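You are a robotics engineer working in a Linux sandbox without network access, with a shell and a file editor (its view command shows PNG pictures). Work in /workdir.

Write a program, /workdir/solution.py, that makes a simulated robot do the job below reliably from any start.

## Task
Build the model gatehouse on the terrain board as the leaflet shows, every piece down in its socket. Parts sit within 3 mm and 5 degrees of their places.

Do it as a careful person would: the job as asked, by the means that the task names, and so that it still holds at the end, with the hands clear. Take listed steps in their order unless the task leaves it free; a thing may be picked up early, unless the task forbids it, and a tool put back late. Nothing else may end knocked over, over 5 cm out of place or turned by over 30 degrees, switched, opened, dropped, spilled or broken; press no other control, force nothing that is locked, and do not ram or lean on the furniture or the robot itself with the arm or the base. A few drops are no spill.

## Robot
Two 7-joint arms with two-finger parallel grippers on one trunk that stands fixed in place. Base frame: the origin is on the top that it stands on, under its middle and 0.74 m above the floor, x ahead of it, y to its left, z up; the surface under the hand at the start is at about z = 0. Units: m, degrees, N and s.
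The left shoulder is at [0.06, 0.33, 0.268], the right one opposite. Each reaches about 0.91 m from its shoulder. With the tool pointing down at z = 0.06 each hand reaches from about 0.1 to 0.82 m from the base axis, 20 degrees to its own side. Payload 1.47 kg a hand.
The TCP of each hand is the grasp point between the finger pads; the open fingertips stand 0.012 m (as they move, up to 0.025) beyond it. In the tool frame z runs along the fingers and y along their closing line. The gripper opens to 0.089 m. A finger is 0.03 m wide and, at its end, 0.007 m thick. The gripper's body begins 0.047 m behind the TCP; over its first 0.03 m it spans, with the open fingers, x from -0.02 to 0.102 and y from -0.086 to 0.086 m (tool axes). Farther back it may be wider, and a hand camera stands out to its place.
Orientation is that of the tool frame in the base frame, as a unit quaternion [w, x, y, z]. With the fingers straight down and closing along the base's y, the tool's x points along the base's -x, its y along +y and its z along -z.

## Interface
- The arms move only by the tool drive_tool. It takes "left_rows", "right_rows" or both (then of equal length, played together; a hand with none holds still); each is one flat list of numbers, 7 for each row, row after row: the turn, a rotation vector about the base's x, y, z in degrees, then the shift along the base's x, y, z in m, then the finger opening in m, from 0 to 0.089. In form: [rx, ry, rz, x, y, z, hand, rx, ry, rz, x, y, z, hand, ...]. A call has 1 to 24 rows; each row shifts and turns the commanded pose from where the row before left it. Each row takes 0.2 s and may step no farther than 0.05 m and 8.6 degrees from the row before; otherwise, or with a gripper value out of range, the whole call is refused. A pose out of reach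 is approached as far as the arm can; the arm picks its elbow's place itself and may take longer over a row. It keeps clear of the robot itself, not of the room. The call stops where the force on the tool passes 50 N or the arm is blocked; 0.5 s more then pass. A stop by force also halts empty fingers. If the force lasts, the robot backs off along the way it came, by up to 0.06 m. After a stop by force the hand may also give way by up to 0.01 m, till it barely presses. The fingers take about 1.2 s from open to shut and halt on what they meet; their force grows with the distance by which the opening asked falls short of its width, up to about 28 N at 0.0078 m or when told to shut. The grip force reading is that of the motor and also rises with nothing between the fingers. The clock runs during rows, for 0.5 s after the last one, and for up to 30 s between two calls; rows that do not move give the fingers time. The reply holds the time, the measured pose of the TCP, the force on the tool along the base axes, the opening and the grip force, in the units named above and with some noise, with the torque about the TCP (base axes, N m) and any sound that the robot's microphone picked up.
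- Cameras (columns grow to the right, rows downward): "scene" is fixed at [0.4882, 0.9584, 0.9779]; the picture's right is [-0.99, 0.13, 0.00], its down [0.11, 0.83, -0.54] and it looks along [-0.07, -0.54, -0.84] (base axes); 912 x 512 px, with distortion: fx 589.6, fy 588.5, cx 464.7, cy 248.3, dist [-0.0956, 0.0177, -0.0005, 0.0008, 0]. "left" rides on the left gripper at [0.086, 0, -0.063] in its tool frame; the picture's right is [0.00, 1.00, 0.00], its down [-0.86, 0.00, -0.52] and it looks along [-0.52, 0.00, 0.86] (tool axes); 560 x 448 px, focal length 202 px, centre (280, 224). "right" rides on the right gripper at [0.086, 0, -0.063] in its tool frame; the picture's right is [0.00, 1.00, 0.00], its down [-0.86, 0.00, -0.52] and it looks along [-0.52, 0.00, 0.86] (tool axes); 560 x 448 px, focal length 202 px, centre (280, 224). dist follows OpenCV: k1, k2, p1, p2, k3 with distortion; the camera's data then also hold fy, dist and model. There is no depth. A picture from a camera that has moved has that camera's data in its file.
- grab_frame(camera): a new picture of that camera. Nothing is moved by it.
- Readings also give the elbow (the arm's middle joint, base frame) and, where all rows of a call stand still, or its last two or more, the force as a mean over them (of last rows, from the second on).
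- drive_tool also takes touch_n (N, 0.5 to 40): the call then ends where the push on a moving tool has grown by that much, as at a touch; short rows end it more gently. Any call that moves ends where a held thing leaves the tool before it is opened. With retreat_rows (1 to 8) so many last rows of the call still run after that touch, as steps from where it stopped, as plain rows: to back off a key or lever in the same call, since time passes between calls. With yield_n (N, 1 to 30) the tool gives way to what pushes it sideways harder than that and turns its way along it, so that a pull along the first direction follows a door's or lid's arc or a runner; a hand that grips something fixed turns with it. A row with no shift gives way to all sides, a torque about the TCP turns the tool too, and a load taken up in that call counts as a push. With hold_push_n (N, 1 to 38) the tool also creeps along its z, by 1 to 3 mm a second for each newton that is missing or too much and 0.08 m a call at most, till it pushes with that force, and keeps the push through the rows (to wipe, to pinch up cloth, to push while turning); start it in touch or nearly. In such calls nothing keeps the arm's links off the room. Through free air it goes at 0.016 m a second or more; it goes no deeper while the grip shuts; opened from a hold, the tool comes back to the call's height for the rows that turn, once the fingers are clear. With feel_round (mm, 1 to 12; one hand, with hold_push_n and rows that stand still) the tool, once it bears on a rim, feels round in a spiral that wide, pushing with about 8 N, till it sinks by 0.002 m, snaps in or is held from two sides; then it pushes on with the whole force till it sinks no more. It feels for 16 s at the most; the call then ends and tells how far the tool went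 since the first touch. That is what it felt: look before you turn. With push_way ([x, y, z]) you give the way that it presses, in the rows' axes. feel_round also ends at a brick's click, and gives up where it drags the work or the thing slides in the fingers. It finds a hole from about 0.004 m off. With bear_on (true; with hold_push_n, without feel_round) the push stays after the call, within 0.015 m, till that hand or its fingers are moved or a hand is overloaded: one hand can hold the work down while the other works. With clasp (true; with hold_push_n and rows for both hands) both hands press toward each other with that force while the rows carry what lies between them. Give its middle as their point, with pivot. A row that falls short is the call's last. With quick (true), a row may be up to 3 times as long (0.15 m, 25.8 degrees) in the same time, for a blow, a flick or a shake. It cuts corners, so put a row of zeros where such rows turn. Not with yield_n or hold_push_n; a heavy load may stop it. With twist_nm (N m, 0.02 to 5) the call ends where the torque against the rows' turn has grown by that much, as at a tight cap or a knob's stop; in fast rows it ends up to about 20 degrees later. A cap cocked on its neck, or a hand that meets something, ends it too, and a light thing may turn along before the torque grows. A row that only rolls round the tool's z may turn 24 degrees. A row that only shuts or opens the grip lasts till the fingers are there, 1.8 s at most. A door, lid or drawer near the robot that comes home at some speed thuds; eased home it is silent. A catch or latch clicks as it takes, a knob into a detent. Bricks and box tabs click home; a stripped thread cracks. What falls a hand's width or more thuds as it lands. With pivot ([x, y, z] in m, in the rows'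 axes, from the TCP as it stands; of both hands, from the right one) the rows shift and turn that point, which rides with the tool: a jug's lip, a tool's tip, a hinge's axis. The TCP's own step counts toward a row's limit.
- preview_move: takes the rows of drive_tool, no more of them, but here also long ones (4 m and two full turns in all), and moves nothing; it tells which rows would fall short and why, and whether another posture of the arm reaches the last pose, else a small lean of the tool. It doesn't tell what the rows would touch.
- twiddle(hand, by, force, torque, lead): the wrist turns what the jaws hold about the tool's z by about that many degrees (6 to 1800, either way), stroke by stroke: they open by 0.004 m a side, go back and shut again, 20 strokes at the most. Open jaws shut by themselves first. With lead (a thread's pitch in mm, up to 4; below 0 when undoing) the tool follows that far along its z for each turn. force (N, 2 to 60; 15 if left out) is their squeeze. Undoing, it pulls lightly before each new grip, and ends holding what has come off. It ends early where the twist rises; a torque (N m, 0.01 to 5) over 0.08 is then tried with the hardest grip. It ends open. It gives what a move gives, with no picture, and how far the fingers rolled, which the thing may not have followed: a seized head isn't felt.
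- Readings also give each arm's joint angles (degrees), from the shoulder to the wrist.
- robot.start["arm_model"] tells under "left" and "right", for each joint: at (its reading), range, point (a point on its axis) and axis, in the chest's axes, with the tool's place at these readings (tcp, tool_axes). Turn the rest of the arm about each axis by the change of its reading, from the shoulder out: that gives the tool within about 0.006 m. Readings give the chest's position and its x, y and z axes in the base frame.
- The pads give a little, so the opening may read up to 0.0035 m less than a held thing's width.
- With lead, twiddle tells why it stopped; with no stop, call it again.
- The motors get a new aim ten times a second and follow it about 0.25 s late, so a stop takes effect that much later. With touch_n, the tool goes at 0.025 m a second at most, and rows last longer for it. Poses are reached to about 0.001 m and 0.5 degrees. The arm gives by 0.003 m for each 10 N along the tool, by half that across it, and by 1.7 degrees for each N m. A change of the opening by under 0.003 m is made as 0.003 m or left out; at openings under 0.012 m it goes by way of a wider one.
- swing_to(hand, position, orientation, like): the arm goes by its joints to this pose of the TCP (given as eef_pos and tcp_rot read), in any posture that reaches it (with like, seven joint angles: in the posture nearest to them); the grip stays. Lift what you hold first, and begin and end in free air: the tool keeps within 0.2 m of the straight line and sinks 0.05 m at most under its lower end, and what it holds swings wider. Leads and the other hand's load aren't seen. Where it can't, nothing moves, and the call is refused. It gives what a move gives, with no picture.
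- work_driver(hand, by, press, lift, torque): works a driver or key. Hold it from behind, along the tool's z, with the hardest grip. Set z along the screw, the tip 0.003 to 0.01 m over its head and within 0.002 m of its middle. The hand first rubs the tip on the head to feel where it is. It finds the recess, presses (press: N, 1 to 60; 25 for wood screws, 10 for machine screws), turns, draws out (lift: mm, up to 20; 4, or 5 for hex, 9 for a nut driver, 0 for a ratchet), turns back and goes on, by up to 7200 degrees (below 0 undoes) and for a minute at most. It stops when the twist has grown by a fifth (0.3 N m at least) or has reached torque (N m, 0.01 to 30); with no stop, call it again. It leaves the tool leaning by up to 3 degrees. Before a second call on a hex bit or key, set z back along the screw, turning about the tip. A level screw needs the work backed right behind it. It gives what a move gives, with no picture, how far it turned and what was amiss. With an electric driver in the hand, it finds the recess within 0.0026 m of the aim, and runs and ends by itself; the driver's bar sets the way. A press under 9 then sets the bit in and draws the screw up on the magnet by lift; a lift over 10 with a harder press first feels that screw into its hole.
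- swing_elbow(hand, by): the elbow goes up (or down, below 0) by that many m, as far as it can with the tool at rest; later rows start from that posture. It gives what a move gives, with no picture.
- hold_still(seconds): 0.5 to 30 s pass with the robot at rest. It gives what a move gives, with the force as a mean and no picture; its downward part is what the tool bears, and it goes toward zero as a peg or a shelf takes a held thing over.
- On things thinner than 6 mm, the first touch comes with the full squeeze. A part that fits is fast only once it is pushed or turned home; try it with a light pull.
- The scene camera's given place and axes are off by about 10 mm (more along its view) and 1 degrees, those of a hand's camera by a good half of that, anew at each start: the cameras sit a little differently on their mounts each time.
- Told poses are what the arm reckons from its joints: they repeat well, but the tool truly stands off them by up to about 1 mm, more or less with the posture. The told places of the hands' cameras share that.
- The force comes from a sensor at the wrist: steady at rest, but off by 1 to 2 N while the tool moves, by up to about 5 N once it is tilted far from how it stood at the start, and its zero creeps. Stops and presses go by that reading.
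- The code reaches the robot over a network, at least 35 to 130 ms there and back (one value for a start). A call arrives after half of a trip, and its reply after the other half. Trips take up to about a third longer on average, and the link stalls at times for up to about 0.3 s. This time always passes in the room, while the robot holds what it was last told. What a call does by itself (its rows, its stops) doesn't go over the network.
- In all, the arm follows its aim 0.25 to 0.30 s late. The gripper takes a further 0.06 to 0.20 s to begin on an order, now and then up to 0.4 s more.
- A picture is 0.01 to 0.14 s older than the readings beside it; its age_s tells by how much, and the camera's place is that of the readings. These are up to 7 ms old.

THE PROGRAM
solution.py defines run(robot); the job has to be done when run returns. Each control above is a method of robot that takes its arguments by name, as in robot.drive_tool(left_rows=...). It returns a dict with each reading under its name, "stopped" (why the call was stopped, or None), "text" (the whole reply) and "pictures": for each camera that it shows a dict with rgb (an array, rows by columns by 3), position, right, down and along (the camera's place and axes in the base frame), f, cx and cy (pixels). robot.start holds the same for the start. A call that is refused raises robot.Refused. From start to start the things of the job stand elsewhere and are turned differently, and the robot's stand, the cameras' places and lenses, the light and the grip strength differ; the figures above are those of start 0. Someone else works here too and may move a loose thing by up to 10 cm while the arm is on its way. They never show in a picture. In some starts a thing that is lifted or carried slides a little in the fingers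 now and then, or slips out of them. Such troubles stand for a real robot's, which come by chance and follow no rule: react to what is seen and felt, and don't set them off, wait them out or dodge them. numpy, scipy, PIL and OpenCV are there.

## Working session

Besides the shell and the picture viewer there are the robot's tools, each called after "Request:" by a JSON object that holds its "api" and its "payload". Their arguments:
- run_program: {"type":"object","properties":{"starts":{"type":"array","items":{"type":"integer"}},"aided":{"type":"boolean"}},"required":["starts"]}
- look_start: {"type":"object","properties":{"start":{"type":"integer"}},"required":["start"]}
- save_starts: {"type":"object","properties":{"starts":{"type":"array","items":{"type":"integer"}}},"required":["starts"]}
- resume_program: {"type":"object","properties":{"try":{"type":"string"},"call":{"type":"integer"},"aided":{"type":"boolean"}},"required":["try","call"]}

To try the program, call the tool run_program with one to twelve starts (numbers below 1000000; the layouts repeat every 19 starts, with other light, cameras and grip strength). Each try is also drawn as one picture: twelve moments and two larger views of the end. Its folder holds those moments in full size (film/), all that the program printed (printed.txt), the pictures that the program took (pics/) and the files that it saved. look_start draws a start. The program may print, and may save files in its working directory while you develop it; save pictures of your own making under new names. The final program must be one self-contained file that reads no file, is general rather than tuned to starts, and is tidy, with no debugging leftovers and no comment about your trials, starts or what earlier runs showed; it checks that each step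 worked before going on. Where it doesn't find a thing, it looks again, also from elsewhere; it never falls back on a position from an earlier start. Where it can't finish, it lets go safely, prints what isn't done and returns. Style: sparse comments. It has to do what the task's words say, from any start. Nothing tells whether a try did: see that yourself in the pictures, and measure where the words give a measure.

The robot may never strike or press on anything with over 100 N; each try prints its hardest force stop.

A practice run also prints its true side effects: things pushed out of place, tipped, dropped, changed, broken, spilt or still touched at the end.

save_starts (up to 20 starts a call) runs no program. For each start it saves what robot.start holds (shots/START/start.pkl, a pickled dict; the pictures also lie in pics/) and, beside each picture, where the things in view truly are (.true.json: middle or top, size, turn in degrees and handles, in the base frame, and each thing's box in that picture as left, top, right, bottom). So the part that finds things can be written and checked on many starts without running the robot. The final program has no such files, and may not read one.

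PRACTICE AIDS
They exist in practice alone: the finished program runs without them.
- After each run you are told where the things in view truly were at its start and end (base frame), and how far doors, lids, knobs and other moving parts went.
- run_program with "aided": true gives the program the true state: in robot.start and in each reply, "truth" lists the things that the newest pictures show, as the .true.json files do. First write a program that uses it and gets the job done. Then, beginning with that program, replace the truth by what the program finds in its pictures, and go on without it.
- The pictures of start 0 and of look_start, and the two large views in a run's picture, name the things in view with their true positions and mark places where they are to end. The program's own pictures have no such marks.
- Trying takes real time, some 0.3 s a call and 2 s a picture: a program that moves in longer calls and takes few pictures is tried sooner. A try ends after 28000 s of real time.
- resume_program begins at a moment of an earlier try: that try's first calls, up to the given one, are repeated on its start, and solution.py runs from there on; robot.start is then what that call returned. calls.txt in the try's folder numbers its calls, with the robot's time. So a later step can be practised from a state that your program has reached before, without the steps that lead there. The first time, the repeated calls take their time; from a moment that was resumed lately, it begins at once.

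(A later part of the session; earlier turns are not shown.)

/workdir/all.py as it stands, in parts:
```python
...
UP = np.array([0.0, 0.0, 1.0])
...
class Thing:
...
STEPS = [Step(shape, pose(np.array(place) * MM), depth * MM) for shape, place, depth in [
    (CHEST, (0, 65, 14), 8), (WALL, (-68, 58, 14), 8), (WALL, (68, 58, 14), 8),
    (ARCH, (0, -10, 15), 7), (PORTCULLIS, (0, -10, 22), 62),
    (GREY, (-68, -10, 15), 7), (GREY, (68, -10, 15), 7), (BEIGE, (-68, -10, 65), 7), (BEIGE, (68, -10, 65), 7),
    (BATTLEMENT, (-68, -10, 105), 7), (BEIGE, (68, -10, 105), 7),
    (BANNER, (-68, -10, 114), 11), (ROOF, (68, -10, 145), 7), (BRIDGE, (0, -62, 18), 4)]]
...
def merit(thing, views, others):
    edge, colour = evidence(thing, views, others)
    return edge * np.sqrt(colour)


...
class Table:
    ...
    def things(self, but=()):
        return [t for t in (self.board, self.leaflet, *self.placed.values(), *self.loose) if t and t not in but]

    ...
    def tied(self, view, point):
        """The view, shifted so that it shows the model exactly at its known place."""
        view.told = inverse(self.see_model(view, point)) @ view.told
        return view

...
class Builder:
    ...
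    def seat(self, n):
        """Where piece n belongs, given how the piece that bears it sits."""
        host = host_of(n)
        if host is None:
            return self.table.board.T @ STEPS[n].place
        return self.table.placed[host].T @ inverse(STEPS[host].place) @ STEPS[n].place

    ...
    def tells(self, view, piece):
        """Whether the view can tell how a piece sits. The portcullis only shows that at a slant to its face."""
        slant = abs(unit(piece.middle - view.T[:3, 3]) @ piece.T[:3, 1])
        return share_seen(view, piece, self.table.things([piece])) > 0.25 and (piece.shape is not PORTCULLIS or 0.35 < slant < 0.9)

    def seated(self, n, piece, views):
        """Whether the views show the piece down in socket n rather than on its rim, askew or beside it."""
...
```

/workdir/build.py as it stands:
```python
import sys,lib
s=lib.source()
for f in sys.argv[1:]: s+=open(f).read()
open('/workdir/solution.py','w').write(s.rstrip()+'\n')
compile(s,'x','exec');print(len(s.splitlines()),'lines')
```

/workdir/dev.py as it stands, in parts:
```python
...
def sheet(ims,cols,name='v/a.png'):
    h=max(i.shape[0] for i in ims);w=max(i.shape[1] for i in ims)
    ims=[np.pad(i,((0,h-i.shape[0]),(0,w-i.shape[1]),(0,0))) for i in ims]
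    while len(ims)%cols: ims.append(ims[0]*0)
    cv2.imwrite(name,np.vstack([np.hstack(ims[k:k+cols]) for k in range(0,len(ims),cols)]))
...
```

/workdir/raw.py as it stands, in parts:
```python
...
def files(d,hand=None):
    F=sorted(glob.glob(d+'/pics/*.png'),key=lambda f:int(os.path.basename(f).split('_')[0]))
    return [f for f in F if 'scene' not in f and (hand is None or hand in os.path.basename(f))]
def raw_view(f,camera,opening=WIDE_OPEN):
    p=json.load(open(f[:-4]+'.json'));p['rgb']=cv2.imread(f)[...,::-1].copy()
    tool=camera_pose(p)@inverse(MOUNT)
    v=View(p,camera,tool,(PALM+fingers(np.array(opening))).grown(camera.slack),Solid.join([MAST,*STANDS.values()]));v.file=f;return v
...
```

Request:
{"api": "resume_program", "payload": {"try": "036_start55", "call": 454, "aided": true}}

```text
start 55: the program ran to its end; ended at 1064 s after 145 calls; force stops 0; side effects: none; picture: runs/041_start55/film.png
truly, at the start (base frame, m): grey tower storey middle [0.413, 0.312, 0.029], turned -18.0 degrees; grey tower storey middle [0.375, -0.159, 0.029], turned -28.0 degrees; beige tower storey middle [0.489, 0.485, 0.024], turned 180.0 degrees; beige tower storey middle [0.359, -0.291, 0.024], turned 150.0 degrees; beige tower storey middle [0.478, 0.052, 0.024], turned 163.0 degrees; battlement middle [0.175, 0.392, 0.015], turned -166.0 degrees; yellow banner middle [0.501, 0.147, 0.039], turned -102.0 degrees; red roof middle [0.482, -0.096, 0.029], turned -71.0 degrees; gate arch middle [0.241, 0.26, 0.035], turned -26.0 degrees; portcullis middle [0.281, 0.374, 0.044], turned -78.0 degrees; curtain wall middle [0.496, 0.216, 0.027], turned -106.0 degrees; curtain wall middle [0.491, -0.308, 0.027], turned 15.0 degrees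; wooden bridge middle [0.281, -0.213, 0.009], turned 167.0 degrees; treasure chest middle [0.057, -0.221, 0.014], turned 11.0 degrees; slotted block middle [0.282, 0.374, 0.012], turned -78.0 degrees; gatehouse leaflet middle [0.692, 0.021, 0.133], turned -94.0 degrees
truly, at the end (base frame, m): grey tower storey middle [0.306, 0.118, 0.044], turned 90.0 degrees; grey tower storey middle [0.305, -0.018, 0.044], turned -90.0 degrees; beige tower storey middle [0.306, -0.018, 0.089], turned -180.0 degrees; beige tower storey middle [0.306, -0.017, 0.129], turned 90.0 degrees; beige tower storey middle [0.306, 0.117, 0.089], turned -1.0 degrees; battlement middle [0.306, 0.117, 0.12], turned -91.0 degrees; yellow banner middle [0.306, 0.117, 0.153], turned 91.0 degrees; red roof middle [0.307, -0.018, 0.174], turned -180.0 degrees; gate arch middle [0.305, 0.05, 0.05], turned 90.0 degrees; portcullis middle [0.306, 0.049, 0.062], turned -90.0 degrees; curtain wall middle [0.373, -0.018, 0.041], turned -90.0 degrees; curtain wall middle [0.373, 0.118, 0.041], turned -90.0 degrees; wooden bridge middle [0.252, 0.05, 0.027], turned 90.0 degrees; treasure chest middle [0.38, 0.05, 0.028], turned 90.0 degrees
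('036_start55', 111)
rim hits 0 feels 1 slides 1 placed 14 views 33 calls 114 time 1063.6 real 297 cpu 36 MB 214
```

Request:
{"api": "resume_program", "payload": {"try": "036_start60", "call": 471, "aided": true}}

```text
start 60: the program ran to its end; ended at 1099 s after 149 calls; force stops 0; side effects: none; picture: runs/042_start60/film.png
truly, at the start (base frame, m): grey tower storey middle [0.573, 0.233, 0.029], turned 123.0 degrees; grey tower storey middle [0.269, -0.055, 0.029], turned 152.0 degrees; beige tower storey middle [0.579, 0.55, 0.024], turned 80.0 degrees; beige tower storey middle [0.158, -0.04, 0.024], turned 146.0 degrees; battlement middle [0.718, 0.258, 0.015], turned 166.0 degrees; yellow banner middle [0.592, 0.401, 0.039], turned -128.0 degrees; red roof middle [0.192, -0.273, 0.029], turned 160.0 degrees; gate arch middle [0.514, 0.302, 0.035], turned 105.0 degrees; portcullis middle [0.486, 0.402, 0.044], turned -110.0 degrees; curtain wall middle [0.63, 0.497, 0.027], turned -36.0 degrees; curtain wall middle [0.078, -0.095, 0.027], turned -136.0 degrees; wooden bridge middle [0.214, -0.171, 0.009], turned -37.0 degrees; treasure chest middle [0.004, -0.132, 0.014], turned 86.0 degrees; slotted block middle [0.487, 0.402, 0.012], turned -110.0 degrees; terrain board middle [0.329, 0.166, 0.011], turned -135.0 degrees; gatehouse leaflet middle [0.611, -0.023, 0.133], turned -137.0 degrees
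truly, at the end (base frame, m): grey tower storey middle [0.274, 0.125, 0.044], turned 45.0 degrees; grey tower storey middle [0.369, 0.222, 0.044], turned -135.0 degrees; beige tower storey middle [0.274, 0.125, 0.089], turned 45.0 degrees; beige tower storey middle [0.274, 0.124, 0.129], turned -135.0 degrees; beige tower storey middle [0.37, 0.222, 0.089], turned 45.0 degrees; battlement middle [0.37, 0.222, 0.12], turned 135.0 degrees; yellow banner middle [0.37, 0.222, 0.153], turned -136.0 degrees; red roof middle [0.274, 0.124, 0.174], turned 45.0 degrees; gate arch middle [0.321, 0.174, 0.05], turned -135.0 degrees; portcullis middle [0.321, 0.174, 0.062], turned 45.0 degrees; curtain wall middle [0.322, 0.078, 0.041], turned -135.0 degrees; curtain wall middle [0.418, 0.173, 0.041], turned -135.0 degrees; wooden bridge middle [0.284, 0.21, 0.027], turned 45.0 degrees; treasure chest middle [0.374, 0.12, 0.028], turned -135.0 degrees; gatehouse leaflet middle [0.611, -0.023, 0.133], turned -137.0 degrees; masking tape middle [0.304, -0.445, 0.013], turned -120.0 degrees
('036_start60', 113)
rim hits 1 feels 1 slides 1 placed 14 views 36 calls 115 time 1099.0 real 276 cpu 32 MB 197
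```

Request:
{"api": "resume_program", "payload": {"try": "035_start46", "call": 479, "aided": true}}

```text
start 46: the program ran to its end; ended at 1030 s after 142 calls; force stops 0; side effects: none; picture: runs/043_start46/film.png
truly, at the start (base frame, m): grey tower storey middle [0.339, 0.254, 0.029], turned -39.0 degrees; grey tower storey middle [0.503, -0.036, 0.029], turned 146.0 degrees; beige tower storey middle [0.277, 0.537, 0.024], turned -118.0 degrees; beige tower storey middle [0.385, -0.268, 0.024], turned 1.0 degrees; beige tower storey middle [0.484, 0.074, 0.024], turned 24.0 degrees; battlement middle [0.499, 0.226, 0.015], turned 77.0 degrees; yellow banner middle [0.295, 0.396, 0.039], turned -55.0 degrees; red roof middle [0.357, -0.39, 0.029], turned -167.0 degrees; portcullis middle [0.156, 0.243, 0.044], turned -101.0 degrees; curtain wall middle [0.456, 0.401, 0.027], turned -116.0 degrees; curtain wall middle [0.509, -0.305, 0.027], turned 177.0 degrees; treasure chest middle [0.498, -0.161, 0.014], turned -58.0 degrees; gatehouse leaflet middle [0.669, 0.062, 0.133], turned -90.0 degrees; terrain board middle [0.315, 0.05, 0.011], turned -90.0 degrees; slotted block middle [0.157, 0.242, 0.012], turned -101.0 degrees
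truly, at the end (base frame, m): grey tower storey middle [0.305, 0.118, 0.044], turned 90.0 degrees; grey tower storey middle [0.306, -0.019, 0.044], turned 90.0 degrees; beige tower storey middle [0.305, 0.118, 0.089], turned -180.0 degrees; beige tower storey middle [0.306, -0.019, 0.089], turned 0.0 degrees; beige tower storey middle [0.307, -0.019, 0.129], turned 90.0 degrees; battlement middle [0.305, 0.118, 0.12], turned -180.0 degrees; yellow banner middle [0.305, 0.118, 0.153], turned -90.0 degrees; red roof middle [0.307, -0.019, 0.174], turned -91.0 degrees; gate arch middle [0.305, 0.05, 0.05], turned -90.0 degrees; portcullis middle [0.305, 0.051, 0.062], turned -90.0 degrees; curtain wall middle [0.374, -0.018, 0.041], turned -90.0 degrees; curtain wall middle [0.373, 0.118, 0.041], turned 90.0 degrees; wooden bridge middle [0.253, 0.049, 0.027], turned -90.0 degrees; treasure chest middle [0.38, 0.05, 0.028], turned 90.0 degrees
('035_start46', 118)
rim hits 1 feels 1 slides 3 placed 14 views 34 calls 110 time 1030.3 real 286 cpu 30 MB 199
```

```bash
cd /workdir; for r in 040_start50 041_start55 042_start60 043_start46; do echo == $r; grep -E 'STEP|SABOT|seated|FEEL|FOUND|done|Trouble|RIM|FORCE|STOPPED|^!' runs/$r/notes.txt | cut -c1-170; done
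```

```text
== 040_start50
STEP 13 bridge t=826 right cost 2.9 at [0.38, -0.24, 0.01] grasp [-0.0, -2.3, 37.0] z [0.0, 0.26, -0.97] final True
SABOTAGED (0, -3)
  seated 13 False views 1 merit 0.74
  seated 0 True views 2 merit 0.55
  seated 2 True views 2 merit 0.65
  seated 3 True views 2 merit 0.69
  seated 9 True views 2 merit 0.79
  seated 11 True views 2 merit 0.68
  seated 12 True views 2 merit 0.74
  seated 13 False views 2 merit 0.62
  seated 1 True views 2 merit 0.74
  seated 4 True views 2 merit 0.59
  seated 8 True views 2 merit 0.71
  seated 10 True views 2 merit 0.73
  seated 13 False views 2 merit 0.58
  seated 7 True views 2 merit 0.78
  seated 13 False views 3 merit 0.62
  seated 6 True views 2 merit 0.66
  seated 13 False views 4 merit 0.56
  seated 5 True views 2 merit 0.66
  seated 13 False views 5 merit 0.63
  seated 13 False views 6 merit 0.60
  seated 13 False views 7 merit 0.62
  seated 13 False views 7 merit 0.62
  done inspect
  FOUND bridge [0.251, -0.05, 0.03] up [-0.0, -0.0, 1.0]
STEP 13 bridge t=947 right cost 2.7 at [0.25, -0.05, 0.03] grasp [0.0, -1.7, 37.0] z [-0.0, -0.26, -0.97] final True
  STOPPED drive_tool ['feel_round', 'hold_push_n', 'push_way', 'right_rows'] stopped in row 1 (right hand): it sank and bears again, or is held from two sides; the comman
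  FEEL [0.0, -0.4, 1.3] stopped in row 1 (right hand): it sank and bears again, or is held from two sides; the commanded pose is now the measured one
  seated 13 True views 1 merit 0.76
  seated 0 True views 2 merit 0.54
  seated 2 True views 2 merit 0.67
  seated 3 True views 2 merit 0.70
  seated 9 True views 2 merit 0.82
  seated 11 True views 2 merit 0.70
  seated 12 True views 2 merit 0.70
  seated 13 True views 2 merit 0.78
  seated 1 True views 2 merit 0.75
  seated 4 True views 2 merit 0.61
  seated 8 True views 2 merit 0.67
  seated 10 True views 2 merit 0.71
  seated 5 True views 2 merit 0.69
  seated 7 True views 2 merit 0.80
  seated 6 True views 2 merit 0.68
  done inspect
== 041_start55
STEP 13 bridge t=800 left cost 2.9 at [0.28, -0.21, 0.01] grasp [0.0, 20.0, 33.8] z [0.0, 0.0, -1.0] final True
SABOTAGED (0, 3)
  seated 13 True views 1 merit 0.70
  seated 0 True views 2 merit 0.66
  seated 1 True views 2 merit 0.79
  seated 2 True views 2 merit 0.69
  seated 3 False views 2 merit 0.70
  seated 9 True views 2 merit 0.83
  seated 11 True views 2 merit 0.71
  seated 12 True views 2 merit 0.74
  seated 3 True views 3 merit 0.78
  seated 8 True views 2 merit 0.69
  seated 10 True views 2 merit 0.71
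  seated 13 False views 2 merit 0.67
  seated 13 False views 3 merit 0.63
  seated 4 True views 2 merit 0.66
  seated 13 False views 4 merit 0.68
  seated 5 True views 2 merit 0.52
  seated 6 True views 2 merit 0.42
  seated 7 True views 2 merit 0.69
  seated 13 False views 4 merit 0.59
  seated 13 False views 5 merit 0.67
  seated 13 False views 6 merit 0.70
  seated 13 False views 6 merit 0.70
  done inspect
  FOUND bridge [0.256, 0.049, 0.031] up [0.0, 0.0, 1.0]
STEP 13 bridge t=933 left cost 2.8 at [0.26, 0.05, 0.03] grasp [-0.0, -2.3, 37.0] z [0.0, 0.26, -0.97] final True
  FEEL [0.5, 3.7, 3.3] None
  seated 13 False views 1 merit 0.71
  seated 0 True views 2 merit 0.66
  seated 1 True views 2 merit 0.80
  seated 2 True views 2 merit 0.71
  seated 3 False views 2 merit 0.70
  seated 9 True views 2 merit 0.84
  seated 11 True views 2 merit 0.71
  seated 12 True views 2 merit 0.84
  seated 3 True views 3 merit 0.78
  seated 8 True views 2 merit 0.74
  seated 10 True views 2 merit 0.72
  seated 13 True views 2 merit 0.79
  seated 4 True views 2 merit 0.65
  seated 5 True views 2 merit 0.76
  seated 7 True views 2 merit 0.73
  seated 6 True views 2 merit 0.79
  done inspect
== 042_start60
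STEP 13 bridge t=846 left cost 3.0 at [0.21, -0.17, 0.01] grasp [0.0, -16.0, 33.8] z [0.0, 0.0, -1.0] final True
SABOTAGED (3, 0)
  seated 13 False views 1 merit 0.35
  seated 0 False views 2 merit 0.55
  seated 2 True views 2 merit 0.68
  seated 3 True views 2 merit 0.79
  seated 9 True views 2 merit 0.84
  seated 11 True views 2 merit 0.69
  seated 12 True views 2 merit 0.76
  seated 13 False views 2 merit 0.49
  seated 0 True views 3 merit 0.57
  seated 1 True views 2 merit 0.80
  seated 4 True views 2 merit 0.63
  seated 6 True views 2 merit 0.47
  seated 8 True views 2 merit 0.67
  seated 10 True views 2 merit 0.70
  seated 13 False views 3 merit 0.52
  seated 13 False views 4 merit 0.45
  seated 13 False views 5 merit 0.47
  seated 7 True views 2 merit 0.77
  seated 13 False views 6 merit 0.44
  seated 5 True views 2 merit 0.62
  seated 13 False views 6 merit 0.43
  seated 13 False views 7 merit 0.44
  seated 13 False views 7 merit 0.44
  done inspect
  FOUND bridge [0.283, 0.209, 0.03] up [0.0, 0.0, 1.0]
STEP 13 bridge t=975 left cost 3.7 at [0.28, 0.21, 0.03] grasp [0.0, -20.0, 33.8] z [0.0, 0.0, -1.0] final True
  RIM lower 3.3
  FEEL [3.2, 4.7, 5.4] None
  seated 13 True views 1 merit 0.77
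  seated 0 False views 2 merit 0.54
  seated 2 True views 2 merit 0.71
  seated 3 True views 2 merit 0.78
  seated 9 True views 2 merit 0.83
  seated 11 True views 2 merit 0.71
  seated 12 True views 2 merit 0.77
  seated 13 True views 2 merit 0.74
  seated 0 True views 3 merit 0.57
  seated 1 True views 2 merit 0.79
  seated 4 True views 2 merit 0.60
  seated 8 True views 2 merit 0.69
  seated 10 True views 2 merit 0.69
  seated 5 True views 2 merit 0.61
  seated 7 True views 2 merit 0.71
  seated 6 True views 2 merit 0.71
  done inspect
== 043_start46
STEP 13 bridge t=806 right cost 5.1 at [0.14, -0.22, 0.01] grasp [0.0, -20.0, 33.8] z [0.0, 0.0, -1.0] final True
SABOTAGED (-2, -2.2)
  seated 13 False views 1 merit 0.37
  seated 0 True views 2 merit 0.64
  seated 1 True views 2 merit 0.79
  seated 2 True views 2 merit 0.69
  seated 3 True views 2 merit 0.76
  seated 9 True views 2 merit 0.82
  seated 11 True views 2 merit 0.74
  seated 12 True views 2 merit 0.79
  seated 6 False views 2 merit 0.36
  seated 8 True views 2 merit 0.64
  seated 10 True views 2 merit 0.59
  seated 6 False views 2 merit 0.35
  seated 13 False views 2 merit 0.52
  seated 6 False views 2 merit 0.37
  seated 7 True views 2 merit 0.77
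  seated 13 False views 3 merit 0.53
  seated 4 True views 2 merit 0.63
  seated 5 True views 2 merit 0.61
  seated 6 True views 3 merit 0.56
  seated 13 False views 4 merit 0.52
  seated 13 False views 5 merit 0.48
  seated 13 False views 6 merit 0.47
  seated 13 False views 6 merit 0.47
  done inspect
  FOUND bridge [0.253, 0.051, 0.03] up [0.0, 0.0, 1.0]
STEP 13 bridge t=930 right cost 2.5 at [0.25, 0.05, 0.03] grasp [0.0, 20.0, 33.8] z [0.0, 0.0, -1.0] final True
  RIM lower 1.5
  FEEL [9.4, 0.7, 4.7] None
  seated 13 True views 1 merit 0.74
  seated 0 True views 2 merit 0.65
  seated 1 True views 2 merit 0.81
  seated 2 True views 2 merit 0.71
  seated 3 True views 2 merit 0.74
  seated 9 True views 2 merit 0.82
  seated 11 True views 2 merit 0.74
  seated 12 True views 2 merit 0.80
  seated 6 True views 2 merit 0.44
  seated 8 True views 2 merit 0.68
  seated 10 True views 2 merit 0.63
  seated 7 True views 2 merit 0.74
  seated 13 True views 2 merit 0.81
  seated 4 True views 2 merit 0.63
  seated 5 True views 2 merit 0.65
  done inspect
```

```bash
cd /workdir && export OMP_NUM_THREADS=1 && python3 build.py && cat runs/038_start9009/printed.txt; awk '$2>955 && $2<1015' runs/038_start9009/calls.txt; ls runs/038_start9009 runs/038_start9009/film; cat t61.py; cat probe.py
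```

```text
2066 lines
Trouble: the banner slipped out of the fingers.
Trouble: the banner does not go into its socket.
All pieces are in their sockets.
531 956.0 s hold_still
532 956.1 s grab_frame
533 959.0 s drive_tool
534 960.1 s hold_still
535 960.1 s grab_frame
536 961.6 s drive_tool
537 962.5 s drive_tool
538 963.5 s hold_still
539 963.6 s grab_frame
540 965.5 s drive_tool
541 966.3 s drive_tool
542 967.4 s hold_still
543 967.5 s grab_frame
544 969.4 s drive_tool
545 970.2 s drive_tool
546 971.3 s hold_still
547 971.3 s grab_frame
548 974.4 s drive_tool
549 975.5 s hold_still
550 975.5 s grab_frame
551 977.1 s drive_tool
552 977.9 s drive_tool
553 979.1 s hold_still
554 979.1 s grab_frame
555 981.0 s drive_tool
556 981.9 s drive_tool
557 982.9 s hold_still
558 983.0 s grab_frame
559 984.9 s drive_tool
560 985.7 s drive_tool
561 986.8 s hold_still
562 986.8 s grab_frame
563 989.9 s drive_tool
564 990.9 s hold_still
565 991.0 s grab_frame
566 992.5 s drive_tool
567 993.3 s drive_tool
568 994.4 s hold_still
569 994.5 s grab_frame
570 996.4 s drive_tool
571 997.3 s drive_tool
572 998.3 s hold_still
573 998.4 s grab_frame
574 1000.3 s drive_tool
575 1001.1 s drive_tool
576 1002.2 s hold_still
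577 1002.2 s grab_frame
578 1005.2 s drive_tool
579 1006.3 s hold_still
580 1006.4 s grab_frame
581 1007.9 s drive_tool
582 1008.7 s drive_tool
583 1009.8 s hold_still
584 1009.8 s grab_frame
585 1011.8 s drive_tool
586 1012.6 s drive_tool
587 1013.7 s hold_still
588 1013.7 s grab_frame
runs/038_start9009:
calls.txt
film
film.png
pics
printed.txt
solution.py

runs/038_start9009/film:
00_0s.png
01_36s.png
02_71s.png
03_165s.png
04_234s.png
05_346s.png
06_535s.png
07_761s.png
08_991s.png
09_1173s.png
10_1371s.png
11_1573s.png
from dev import *
import glob,os,sys
d=sys.argv[1]
F=sorted(glob.glob(d+'/pics/*.png'),key=lambda f:int(os.path.basename(f).split('_')[0]))
a,b=int(sys.argv[2]),int(sys.argv[3]);step=int(sys.argv[4]) if len(sys.argv)>4 else 1
ims=[]
for f in F[a:b or None:step]:
    im=cv2.imread(f);im=cv2.resize(im,None,fx=.75,fy=.75,interpolation=cv2.INTER_AREA);cv2.putText(im,os.path.basename(f),(3,14),0,.5,(0,255,255),1);ims.append(im)
sheet(ims,4)
import pickle
def run(robot):
    s = robot.start
    print(s['time_s'], s['stopped'], [s[k] for k in ('left_joint angles', 'right_joint angles', 'left_grip_width', 'left_contact_force')])
    r = robot.grab_frame(camera='scene')
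    for t in r.get('truth') or []:
        if 'beige' in t['name'] or 'banner' in t['name']: print(t['name'], t['centre'], t['yaw'], t['foot_top_z'])
```

```bash
cd /workdir && cat > probe2.py <<'EOF'
def run(robot):
    s = robot.start
    print(s['time_s'], s['stopped'], [s[k] for k in ('left_joint angles', 'right_joint angles', 'left_eef_pos', 'right_eef_pos', 'left_elbow', 'right_elbow')])
    for k in range(2):
        r = robot.grab_frame(camera='scene')
        for t in r.get('truth') or []:
            if 'beige' in t['name'] or 'banner' in t['name']: print(k, t['name'], t['centre'], t['yaw'], t['foot_top_z'])
        robot.hold_still(seconds=4)
EOF
cp probe2.py solution.py
```

```text
(no output)
```

Request:
{"api": "resume_program", "payload": {"try": "038_start9009", "call": 558, "aided": true}}

```text
start 9009: the program ran to its end; ended at 992 s after 4 calls; force stops 0; side effects: gh flag is still touched; picture: runs/044_start9009/film.png
truly, at the start (base frame, m): grey tower storey middle [0.573, 0.233, 0.029], turned 123.0 degrees; grey tower storey middle [0.269, -0.055, 0.029], turned 152.0 degrees; beige tower storey middle [0.579, 0.55, 0.024], turned 80.0 degrees; beige tower storey middle [0.079, 0.179, 0.024], turned -68.0 degrees; beige tower storey middle [0.158, -0.04, 0.024], turned 146.0 degrees; battlement middle [0.718, 0.258, 0.015], turned 166.0 degrees; yellow banner middle [0.592, 0.401, 0.039], turned -128.0 degrees; red roof middle [0.192, -0.273, 0.029], turned 160.0 degrees; gate arch middle [0.514, 0.302, 0.035], turned 105.0 degrees; portcullis middle [0.486, 0.402, 0.044], turned -110.0 degrees; curtain wall middle [0.63, 0.497, 0.027], turned -36.0 degrees; curtain wall middle [0.078, -0.095, 0.027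], turned -136.0 degrees; wooden bridge middle [0.214, -0.171, 0.009], turned -37.0 degrees; gatehouse leaflet middle [0.611, -0.023, 0.133], turned -137.0 degrees; terrain board middle [0.329, 0.166, 0.011], turned -135.0 degrees; slotted block middle [0.487, 0.402, 0.012], turned -110.0 degrees
truly, at the end (base frame, m): grey tower storey middle [0.273, 0.126, 0.044], turned 44.0 degrees; grey tower storey middle [0.37, 0.222, 0.044], turned -135.0 degrees; beige tower storey middle [0.274, 0.126, 0.089], turned 44.0 degrees; beige tower storey middle [0.274, 0.126, 0.129], turned -46.0 degrees; beige tower storey middle [0.371, 0.222, 0.089], turned 45.0 degrees; battlement middle [0.372, 0.222, 0.12], turned 135.0 degrees; yellow banner middle [0.374, 0.225, 0.174], turned -135.0 degrees; red roof middle [0.192, -0.273, 0.029], turned 160.0 degrees; gate arch middle [0.321, 0.174, 0.05], turned -134.0 degrees; portcullis middle [0.322, 0.174, 0.062], turned -134.0 degrees; curtain wall middle [0.321, 0.078, 0.041], turned -135.0 degrees; curtain wall middle [0.417, 0.173, 0.041], turned -135.0 degrees; wooden bridge middle [0.214, -0.171, 0.009], turned -37.0 degrees; treasure chest middle [0.374, 0.121, 0.028], turned -135.0 degrees; terrain board middle [0.328, 0.167, 0.011], turned -135.0 degrees; slotted block middle [0.487, 0.402, 0.012], turned -110.0 degrees
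983.0 None [[-15.6, 12.3, 8.5, 117.5, 30.7, 99.7, -150.0], [14.8, -20.4, 0.0, 114.2, 0.2, 86.2, -0.3], [0.3853, 0.2374, 0.1974], [0.4174, -0.2345, 0.3681], [0.1711, 0.353, 0.5429], [0.0089, -0.3429, 0.5609]]
0 beige tower storey [0.274, 0.126, 0.089] 44.0 [0.065, 0.112]
0 beige tower storey [0.274, 0.126, 0.129] -46.0 [0.105, 0.152]
0 beige tower storey [0.371, 0.222, 0.089] 45.0 [0.065, 0.112]
0 yellow banner [0.374, 0.225, 0.174] -135.0 [0.134, 0.213]
1 beige tower storey [0.274, 0.126, 0.089] 44.0 [0.065, 0.112]
1 beige tower storey [0.274, 0.126, 0.129] -46.0 [0.105, 0.152]
1 beige tower storey [0.371, 0.222, 0.089] 45.0 [0.065, 0.112]
1 yellow banner [0.374, 0.225, 0.174] -135.0 [0.134, 0.213]
```

Request:
{"api": "resume_program", "payload": {"try": "038_start9009", "call": 562, "aided": true}}

```text
start 9009: the program ran to its end; ended at 996 s after 4 calls; force stops 0; side effects: gh flag is still touched; picture: runs/045_start9009/film.png
truly, at the start (base frame, m): grey tower storey middle [0.573, 0.233, 0.029], turned 123.0 degrees; grey tower storey middle [0.269, -0.055, 0.029], turned 152.0 degrees; beige tower storey middle [0.579, 0.55, 0.024], turned 80.0 degrees; beige tower storey middle [0.079, 0.179, 0.024], turned -68.0 degrees; beige tower storey middle [0.158, -0.04, 0.024], turned 146.0 degrees; battlement middle [0.718, 0.258, 0.015], turned 166.0 degrees; yellow banner middle [0.592, 0.401, 0.039], turned -128.0 degrees; red roof middle [0.192, -0.273, 0.029], turned 160.0 degrees; gate arch middle [0.514, 0.302, 0.035], turned 105.0 degrees; portcullis middle [0.486, 0.402, 0.044], turned -110.0 degrees; curtain wall middle [0.63, 0.497, 0.027], turned -36.0 degrees; curtain wall middle [0.078, -0.095, 0.027], turned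 -136.0 degrees; wooden bridge middle [0.214, -0.171, 0.009], turned -37.0 degrees; gatehouse leaflet middle [0.611, -0.023, 0.133], turned -137.0 degrees; terrain board middle [0.329, 0.166, 0.011], turned -135.0 degrees; slotted block middle [0.487, 0.402, 0.012], turned -110.0 degrees
truly, at the end (base frame, m): grey tower storey middle [0.273, 0.126, 0.044], turned 45.0 degrees; grey tower storey middle [0.37, 0.222, 0.044], turned -135.0 degrees; beige tower storey middle [0.273, 0.127, 0.093], turned 47.0 degrees; beige tower storey middle [0.034, 0.078, 0.026], turned -82.0 degrees; beige tower storey middle [0.371, 0.222, 0.089], turned 45.0 degrees; battlement middle [0.372, 0.222, 0.12], turned 135.0 degrees; yellow banner middle [0.374, 0.225, 0.174], turned -134.0 degrees; red roof middle [0.192, -0.273, 0.029], turned 160.0 degrees; gate arch middle [0.322, 0.174, 0.05], turned -134.0 degrees; portcullis middle [0.322, 0.174, 0.062], turned -134.0 degrees; curtain wall middle [0.321, 0.078, 0.041], turned -135.0 degrees; curtain wall middle [0.417, 0.173, 0.041], turned -135.0 degrees; wooden bridge middle [0.214, -0.171, 0.009], turned -37.0 degrees; treasure chest middle [0.374, 0.121, 0.028], turned -135.0 degrees; terrain board middle [0.328, 0.167, 0.011], turned -135.0 degrees; slotted block middle [0.487, 0.402, 0.012], turned -110.0 degrees
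986.8 None [[-15.9, 11.8, 8.4, 118.2, 31.2, 99.3, -150.7], [14.8, -20.4, 0.0, 114.2, 0.2, 86.2, -0.3], [0.3847, 0.2374, 0.1974], [0.4174, -0.2345, 0.3681], [0.1691, 0.353, 0.5439], [0.0089, -0.3429, 0.5609]]
0 beige tower storey [0.273, 0.127, 0.093] 47.0 [0.065, 0.12]
0 beige tower storey [0.034, 0.078, 0.026] -82.0 [0.0, 0.052]
0 beige tower storey [0.371, 0.222, 0.089] 45.0 [0.065, 0.112]
0 yellow banner [0.374, 0.225, 0.174] -134.0 [0.134, 0.213]
1 beige tower storey [0.273, 0.127, 0.093] 47.0 [0.065, 0.12]
1 beige tower storey [0.034, 0.078, 0.026] -82.0 [0.0, 0.052]
1 beige tower storey [0.371, 0.222, 0.089] 45.0 [0.065, 0.112]
1 yellow banner [0.374, 0.225, 0.174] -134.0 [0.134, 0.213]
```

```bash
cd /workdir && export OMP_NUM_THREADS=1 && python3 build.py
```

```text
2066 lines
```

```bash
cd /workdir && cat raw.py; cat t70.py; ls runs/038_start9009/pics | grep png | sed -n '135,200p' | tr '\n' ' '; awk '$2>1040 && $2<1310' runs/038_start9009/calls.txt | grep grab | tr '\n' ';'
```

```text
from dev import *
import glob,os
MOUNT=None
def mount():
    d=pickle.load(open('shots/0/start.pkl','rb'));a=Arms(FakeRobot(d));return inverse(a.tool('left'))@camera_pose(d['pictures']['left'])
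MOUNT=mount()
def files(d,hand=None):
    F=sorted(glob.glob(d+'/pics/*.png'),key=lambda f:int(os.path.basename(f).split('_')[0]))
    return [f for f in F if 'scene' not in f and (hand is None or hand in os.path.basename(f))]
def raw_view(f,camera,opening=WIDE_OPEN):
    p=json.load(open(f[:-4]+'.json'));p['rgb']=cv2.imread(f)[...,::-1].copy()
    tool=camera_pose(p)@inverse(MOUNT)
    v=View(p,camera,tool,(PALM+fingers(np.array(opening))).grown(camera.slack),Solid.join([MAST,*STANDS.values()]));v.file=f;return v
def raw_calibrate(d,board,hand,count=14):
    cam=Camera();V=[raw_view(f,cam) for f in files(d,hand)[:count]]
    S=list(filter(None,(sighting(v,board) for v in V)));board=calibrate(S,board)
    V=[raw_view(f,cam) for f in files(d,hand)[:count]]
    S=list(filter(None,(sighting(v,board) for v in V)));board=calibrate(S,board)
    return cam,board,len(S)
from raw import *
d='runs/038_start9009';cam=Camera();cam.fix,T=pickle.load(open('c9009.pkl','rb'));cam.slack=MM
seat=T@STEPS[11].place;ims=[]
for f in files(d):
    k=int(os.path.basename(f).split('_')[0])
    if 515<k<662:
        v=raw_view(f,cam,.005);D=inverse(seat)@v.tool
        print(k,(D[:3,3]*1000).round(1),D[:3,2].round(2),round(np.degrees(np.arctan2(D[0,2],-D[2,2])),1))
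        if k in (518,521,528,531,534,538,541,556,572,587,602,606,609,612,615,618):
            im=cv2.imread(f)[130:390,190:370];im=(255*(im/255)**.6).astype(np.uint8);im=cv2.resize(im,None,fx=1.7,fy=1.7,interpolation=cv2.INTER_CUBIC);cv2.putText(im,str(k),(3,14),0,.5,(0,255,255),1);ims.append(im)
sheet(ims,6)
587_left.png 591_left.png 595_left.png 598_left.png 602_left.png 606_left.png 610_left.png 614_left.png 618_left.png 622_left.png 626_left.png 629_left.png 633_left.png 637_left.png 641_left.png 644_left.png 648_left.png 652_left.png 656_left.png 659_left.png 667_left.png 670_left.png 675_left.png 680_left.png 684_left.png 688_left.png 691_left.png 695_left.png 698_left.png 702_left.png 706_left.png 709_left.png 712_left.png 716_left.png 720_left.png 723_left.png 727_left.png 730_left.png 734_left.png 739_left.png 742_left.png 750_left.png 753_left.png 764_left.png 767_left.png 772_left.png 776_left.png 779_left.png 788_left.png 793_left.png 797_left.png 801_left.png 804_left.png 808_left.png 812_left.png 816_left.png 819_left.png 823_left.png 827_left.png 831_left.png 834_left.png 838_left.png 842_left.png 846_left.png 849_left.png 853_left.png 617 1049.4 s grab_frame;620 1055.3 s grab_frame;625 1062.5 s grab_frame;630 1070.4 s grab_frame;634 1076.1 s grab_frame;638 1082.7 s grab_frame;641 1086.6 s grab_frame;645 1093.0 s grab_frame;648 1098.4 s grab_frame;651 1102.6 s grab_frame;655 1108.8 s grab_frame;658 1112.5 s grab_frame;661 1119.9 s grab_frame;665 1125.4 s grab_frame;669 1132.9 s grab_frame;672 1143.8 s grab_frame;676 1149.4 s grab_frame;679 1152.7 s grab_frame;682 1174.0 s grab_frame;687 1180.9 s grab_frame;690 1184.0 s grab_frame;698 1226.0 s grab_frame;701 1229.4 s grab_frame;711 1249.3 s grab_frame;714 1255.0 s grab_frame;719 1263.2 s grab_frame;723 1274.3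 s grab_frame;726 1278.2 s grab_frame;735 1297.9 s grab_frame;739 1302.4 s grab_frame;743 1306.4 s grab_frame;
```

```bash
cd /workdir && export OMP_NUM_THREADS=1 && cat > t71.py <<'EOF'
from raw import *
d='runs/038_start9009';ims=[]
for f in files(d):
    k=int(os.path.basename(f).split('_')[0])
    if 615<k<742:
        im=cv2.imread(f);im=(255*(im/255)**.7).astype(np.uint8);im=cv2.resize(im,None,fx=.55,fy=.55,interpolation=cv2.INTER_AREA);cv2.putText(im,str(k),(3,14),0,.5,(0,255,255),1);ims.append(im)
sheet(ims,6)
EOF
python3 t71.py; cat t69.py
```

```text
from dev import *
import glob
def show(name,b,p,W):
    t=b.table;others=t.things([p]);out=[]
    for m in range(2,len(W)+1):
        views=W[:m];rim=.004;down=settle(p,views,others,(0,0,1.2,.7,.7,0),(3,2,1.5))
        tilts = np.minimum(rim / p.shape.size[[1, 0]], 9 * DEG)
        starts = [raised(p.T, rim)] + [raised(p.T, rim / 2) @ pose(R=rot(axis, sign * tilts[axis])) for axis in (0, 1) for sign in (-1, 1)]
        fits=[settle(Thing(p.shape, T), views, others, (3, 3, 3, 2, 2, 1.5)) for T in starts];m0=merit(down,views,others)
        for f in fits:
            D=inverse(b.seat(13))@f.T;g=merit(f,views,others)-m0
            if g>.04: out.append((m,round(g,2),*(D[:3,3]*1000).round(1).tolist(),round(apply(D,BRIDGE.corners[BRIDGE.corners[:,2]==0])[:,2].max()*1000,1),round(f.off(down.T)[0]*1000,1),round(f.off(down.T)[1]/DEG,1)))
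    print(name,len(W));[print('    ',*o) for o in out]
for r in sorted(glob.glob('runs/03[3-6]*')):
    L=pickle.load(open(r+'/log.pkl','rb'));S=L['shots']
    first=next(k for k in range(len(S)) if all(s['world'] and len(s['world']['placed'])==14 for s in S[k:]))
    b=builder_at(L,len(S)-1);t=b.table;V=[t.tied(one_view(L,k),t.board.middle+.05*UP) for k in range(first+1,len(S))]
    p=t.placed[13];p.T=b.seat(13);show(r,b,p,[v for v in V if b.tells(v,p)])
import t63
b=t63.b;t=b.table;t.placed[13]=t63.Thing(t63.BRIDGE,b.seat(13))
V=[t.tied(t63.raw_view(f'{t63.d}/pics/{k}_left.png',t63.cam,.048),t.board.middle+.05*UP) for k in (978,982,985,993,998,1001,1004)]
t.placed[13].T=b.seat(13);show('FAILED',b,t.placed[13],V)
```

View /workdir/v/a.png

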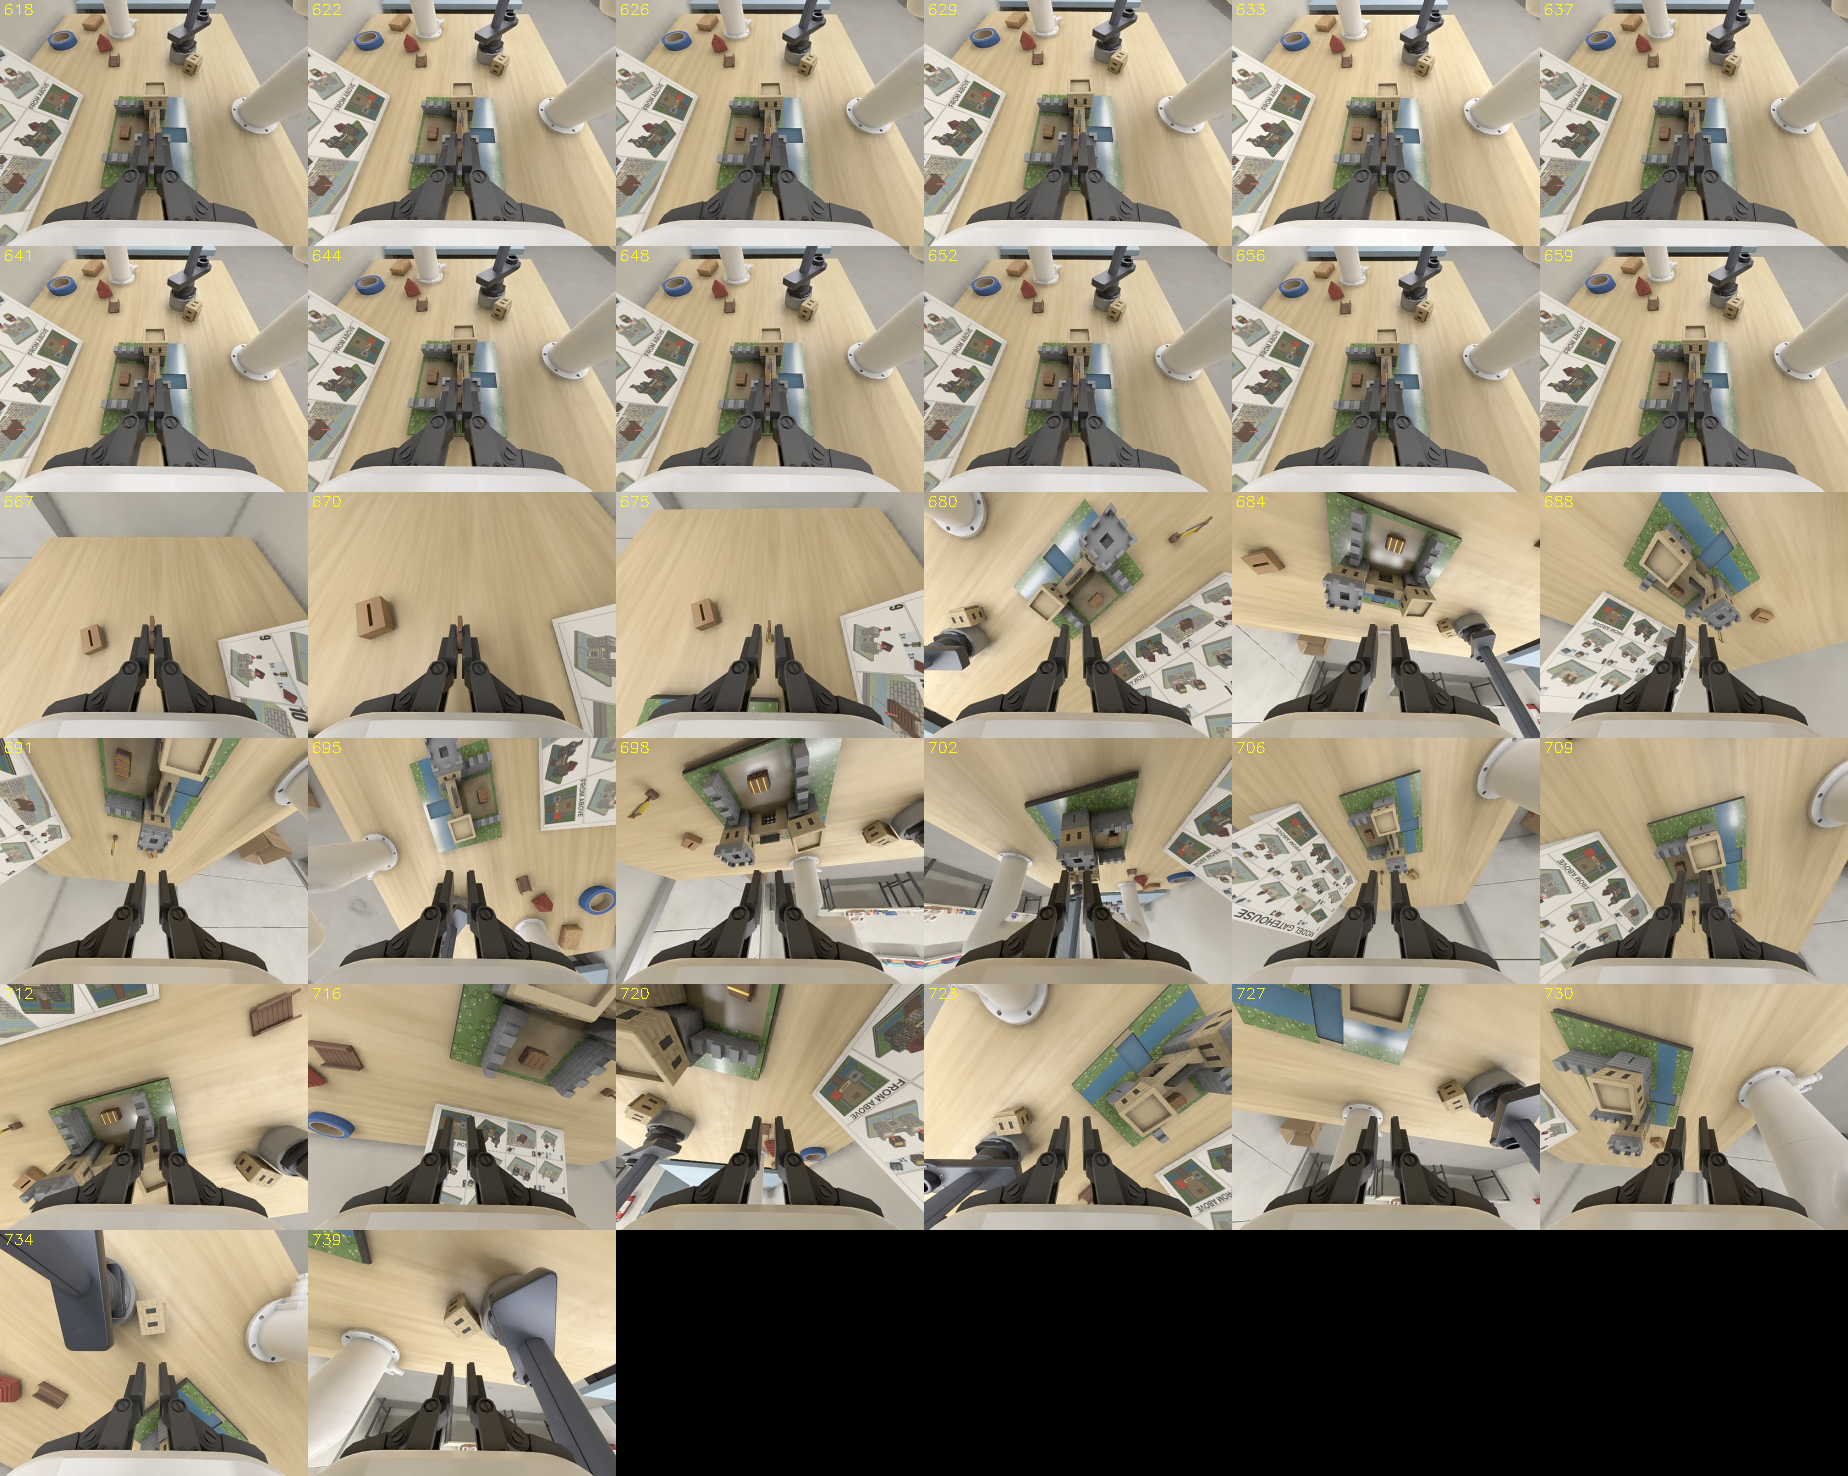

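```bash
cd /workdir && export OMP_NUM_THREADS=1 && cat t63.py && cat > t72.py <<'EOF'
import t63
from t63 import *
b=t63.b;t=b.table
for k in (11,12,13): t.placed.pop(k,None)
t.loose=[]
for with10 in (True,False):
    for n in range(11): t.placed[n]=Thing(STEPS[n].shape,b.seat(n))
    if not with10: t.placed.pop(10)
    V=[t.tied(raw_view(f'{d}/pics/{k}_left.png',cam,.015),t.board.middle+.05*UP) for k in (680,684,688,691,695,698,702,706)]
    for n in (8,7,9)+((10,) if with10 else ()):
        W=[v for v in V if b.tells(v,t.placed[n])];out=[]
        for m in range(2,len(W)+1):
            p=t.placed[n];p.T=b.seat(n);ok=b.seated(n,p,W[:m]);out.append((m,ok,round(float(merit(p,W[:m],t.things([p]))),2)))
        print(with10,n,[os.path.basename(v.file)[:3] for v in W],out)
EOF
python3 t72.py 2>&1 | tail -12
```

```text
from raw import *
d='runs/038_start9009'
cam=Camera();cam.fix,T=pickle.load(open('c9009.pkl','rb'));cam.slack=MM
t=Table.__new__(Table);t.board=Thing(BOARD,T);t.leaflet=None;t.loose=[];t.placed={n:Thing(s.shape,T@s.place) for n,s in enumerate(STEPS[:13])}
b=Builder.__new__(Builder);b.table=t
def rel(T):
    D=inverse(b.seat(13))@T;return (D[:3,3]*1000).round(1).tolist(),np.degrees(turn_between(np.eye(4),D)).round(1).tolist()
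if __name__=='__main__':
  V=[];ims=[]
  t.placed[13]=Thing(BRIDGE,b.seat(13))
  for k in (973,978,982,985,989,993,998,1001,1004):
    v=raw_view(f'{d}/pics/{k}_left.png',cam,.048 if k==973 else .048)
    t.tied(v,t.board.middle+.05*UP);p=t.placed[13];p.T=b.seat(13);others=t.things([p])
    s=share_seen(v,p,others);tell=b.tells(v,p)
    down=settle(p,[v],others,(0,0,1.2,.7,.7,0),(3,2,1.5))
    true=Thing(BRIDGE,p.T@pose((0,-.0028,.002),rot(0,-3.6*DEG)));fit=settle(true,[v],others,(3,3,3,2,2,1.5))
    print(k,round(s,2),tell,'down',rel(down.T),round(merit(down,[v],others),2),'tilt',rel(fit.T),round(merit(fit,[v],others),2),[round(share_seen(v,x,t.things([x])),1) for x in (t.placed[0],t.placed[4])])
    if tell:
        V.append(v);ims+=[draw(v,[down],others=others,crop=down,size=400),draw(v,[fit],others=others,crop=down,size=400)]
        print('   seated so far',b.seated(13,Thing(BRIDGE,p.T),[v]))
  sheet(ims[:12],4)
True 8 ['684', '698'] [(2, False, 0.49)]
True 7 ['688', '691', '698', '702', '706'] [(2, True, 0.74), (3, True, 0.76), (4, True, 0.73), (5, True, 0.74)]
True 9 ['680', '684', '688', '691', '695', '698', '702', '706'] [(2, True, 0.82), (3, True, 0.83), (4, True, 0.8), (5, True, 0.8), (6, True, 0.8), (7, True, 0.77), (8, True, 0.78)]
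True 10 ['680', '684', '688', '691', '695', '698', '706'] [(2, False, 0.3), (3, False, 0.32), (4, False, 0.34), (5, False, 0.34), (6, False, 0.32), (7, False, 0.34)]
False 8 ['680', '684', '688', '691', '695', '698', '706'] [(2, False, 0.47), (3, False, 0.46), (4, False, 0.46), (5, False, 0.47), (6, False, 0.46), (7, False, 0.5)]
False 7 ['688', '691', '698', '702', '706'] [(2, True, 0.75), (3, True, 0.77), (4, True, 0.74), (5, True, 0.74)]
False 9 ['680', '684', '688', '691', '695', '698', '702', '706'] [(2, True, 0.81), (3, True, 0.82), (4, True, 0.81), (5, True, 0.81), (6, True, 0.8), (7, True, 0.78), (8, True, 0.79)]
```

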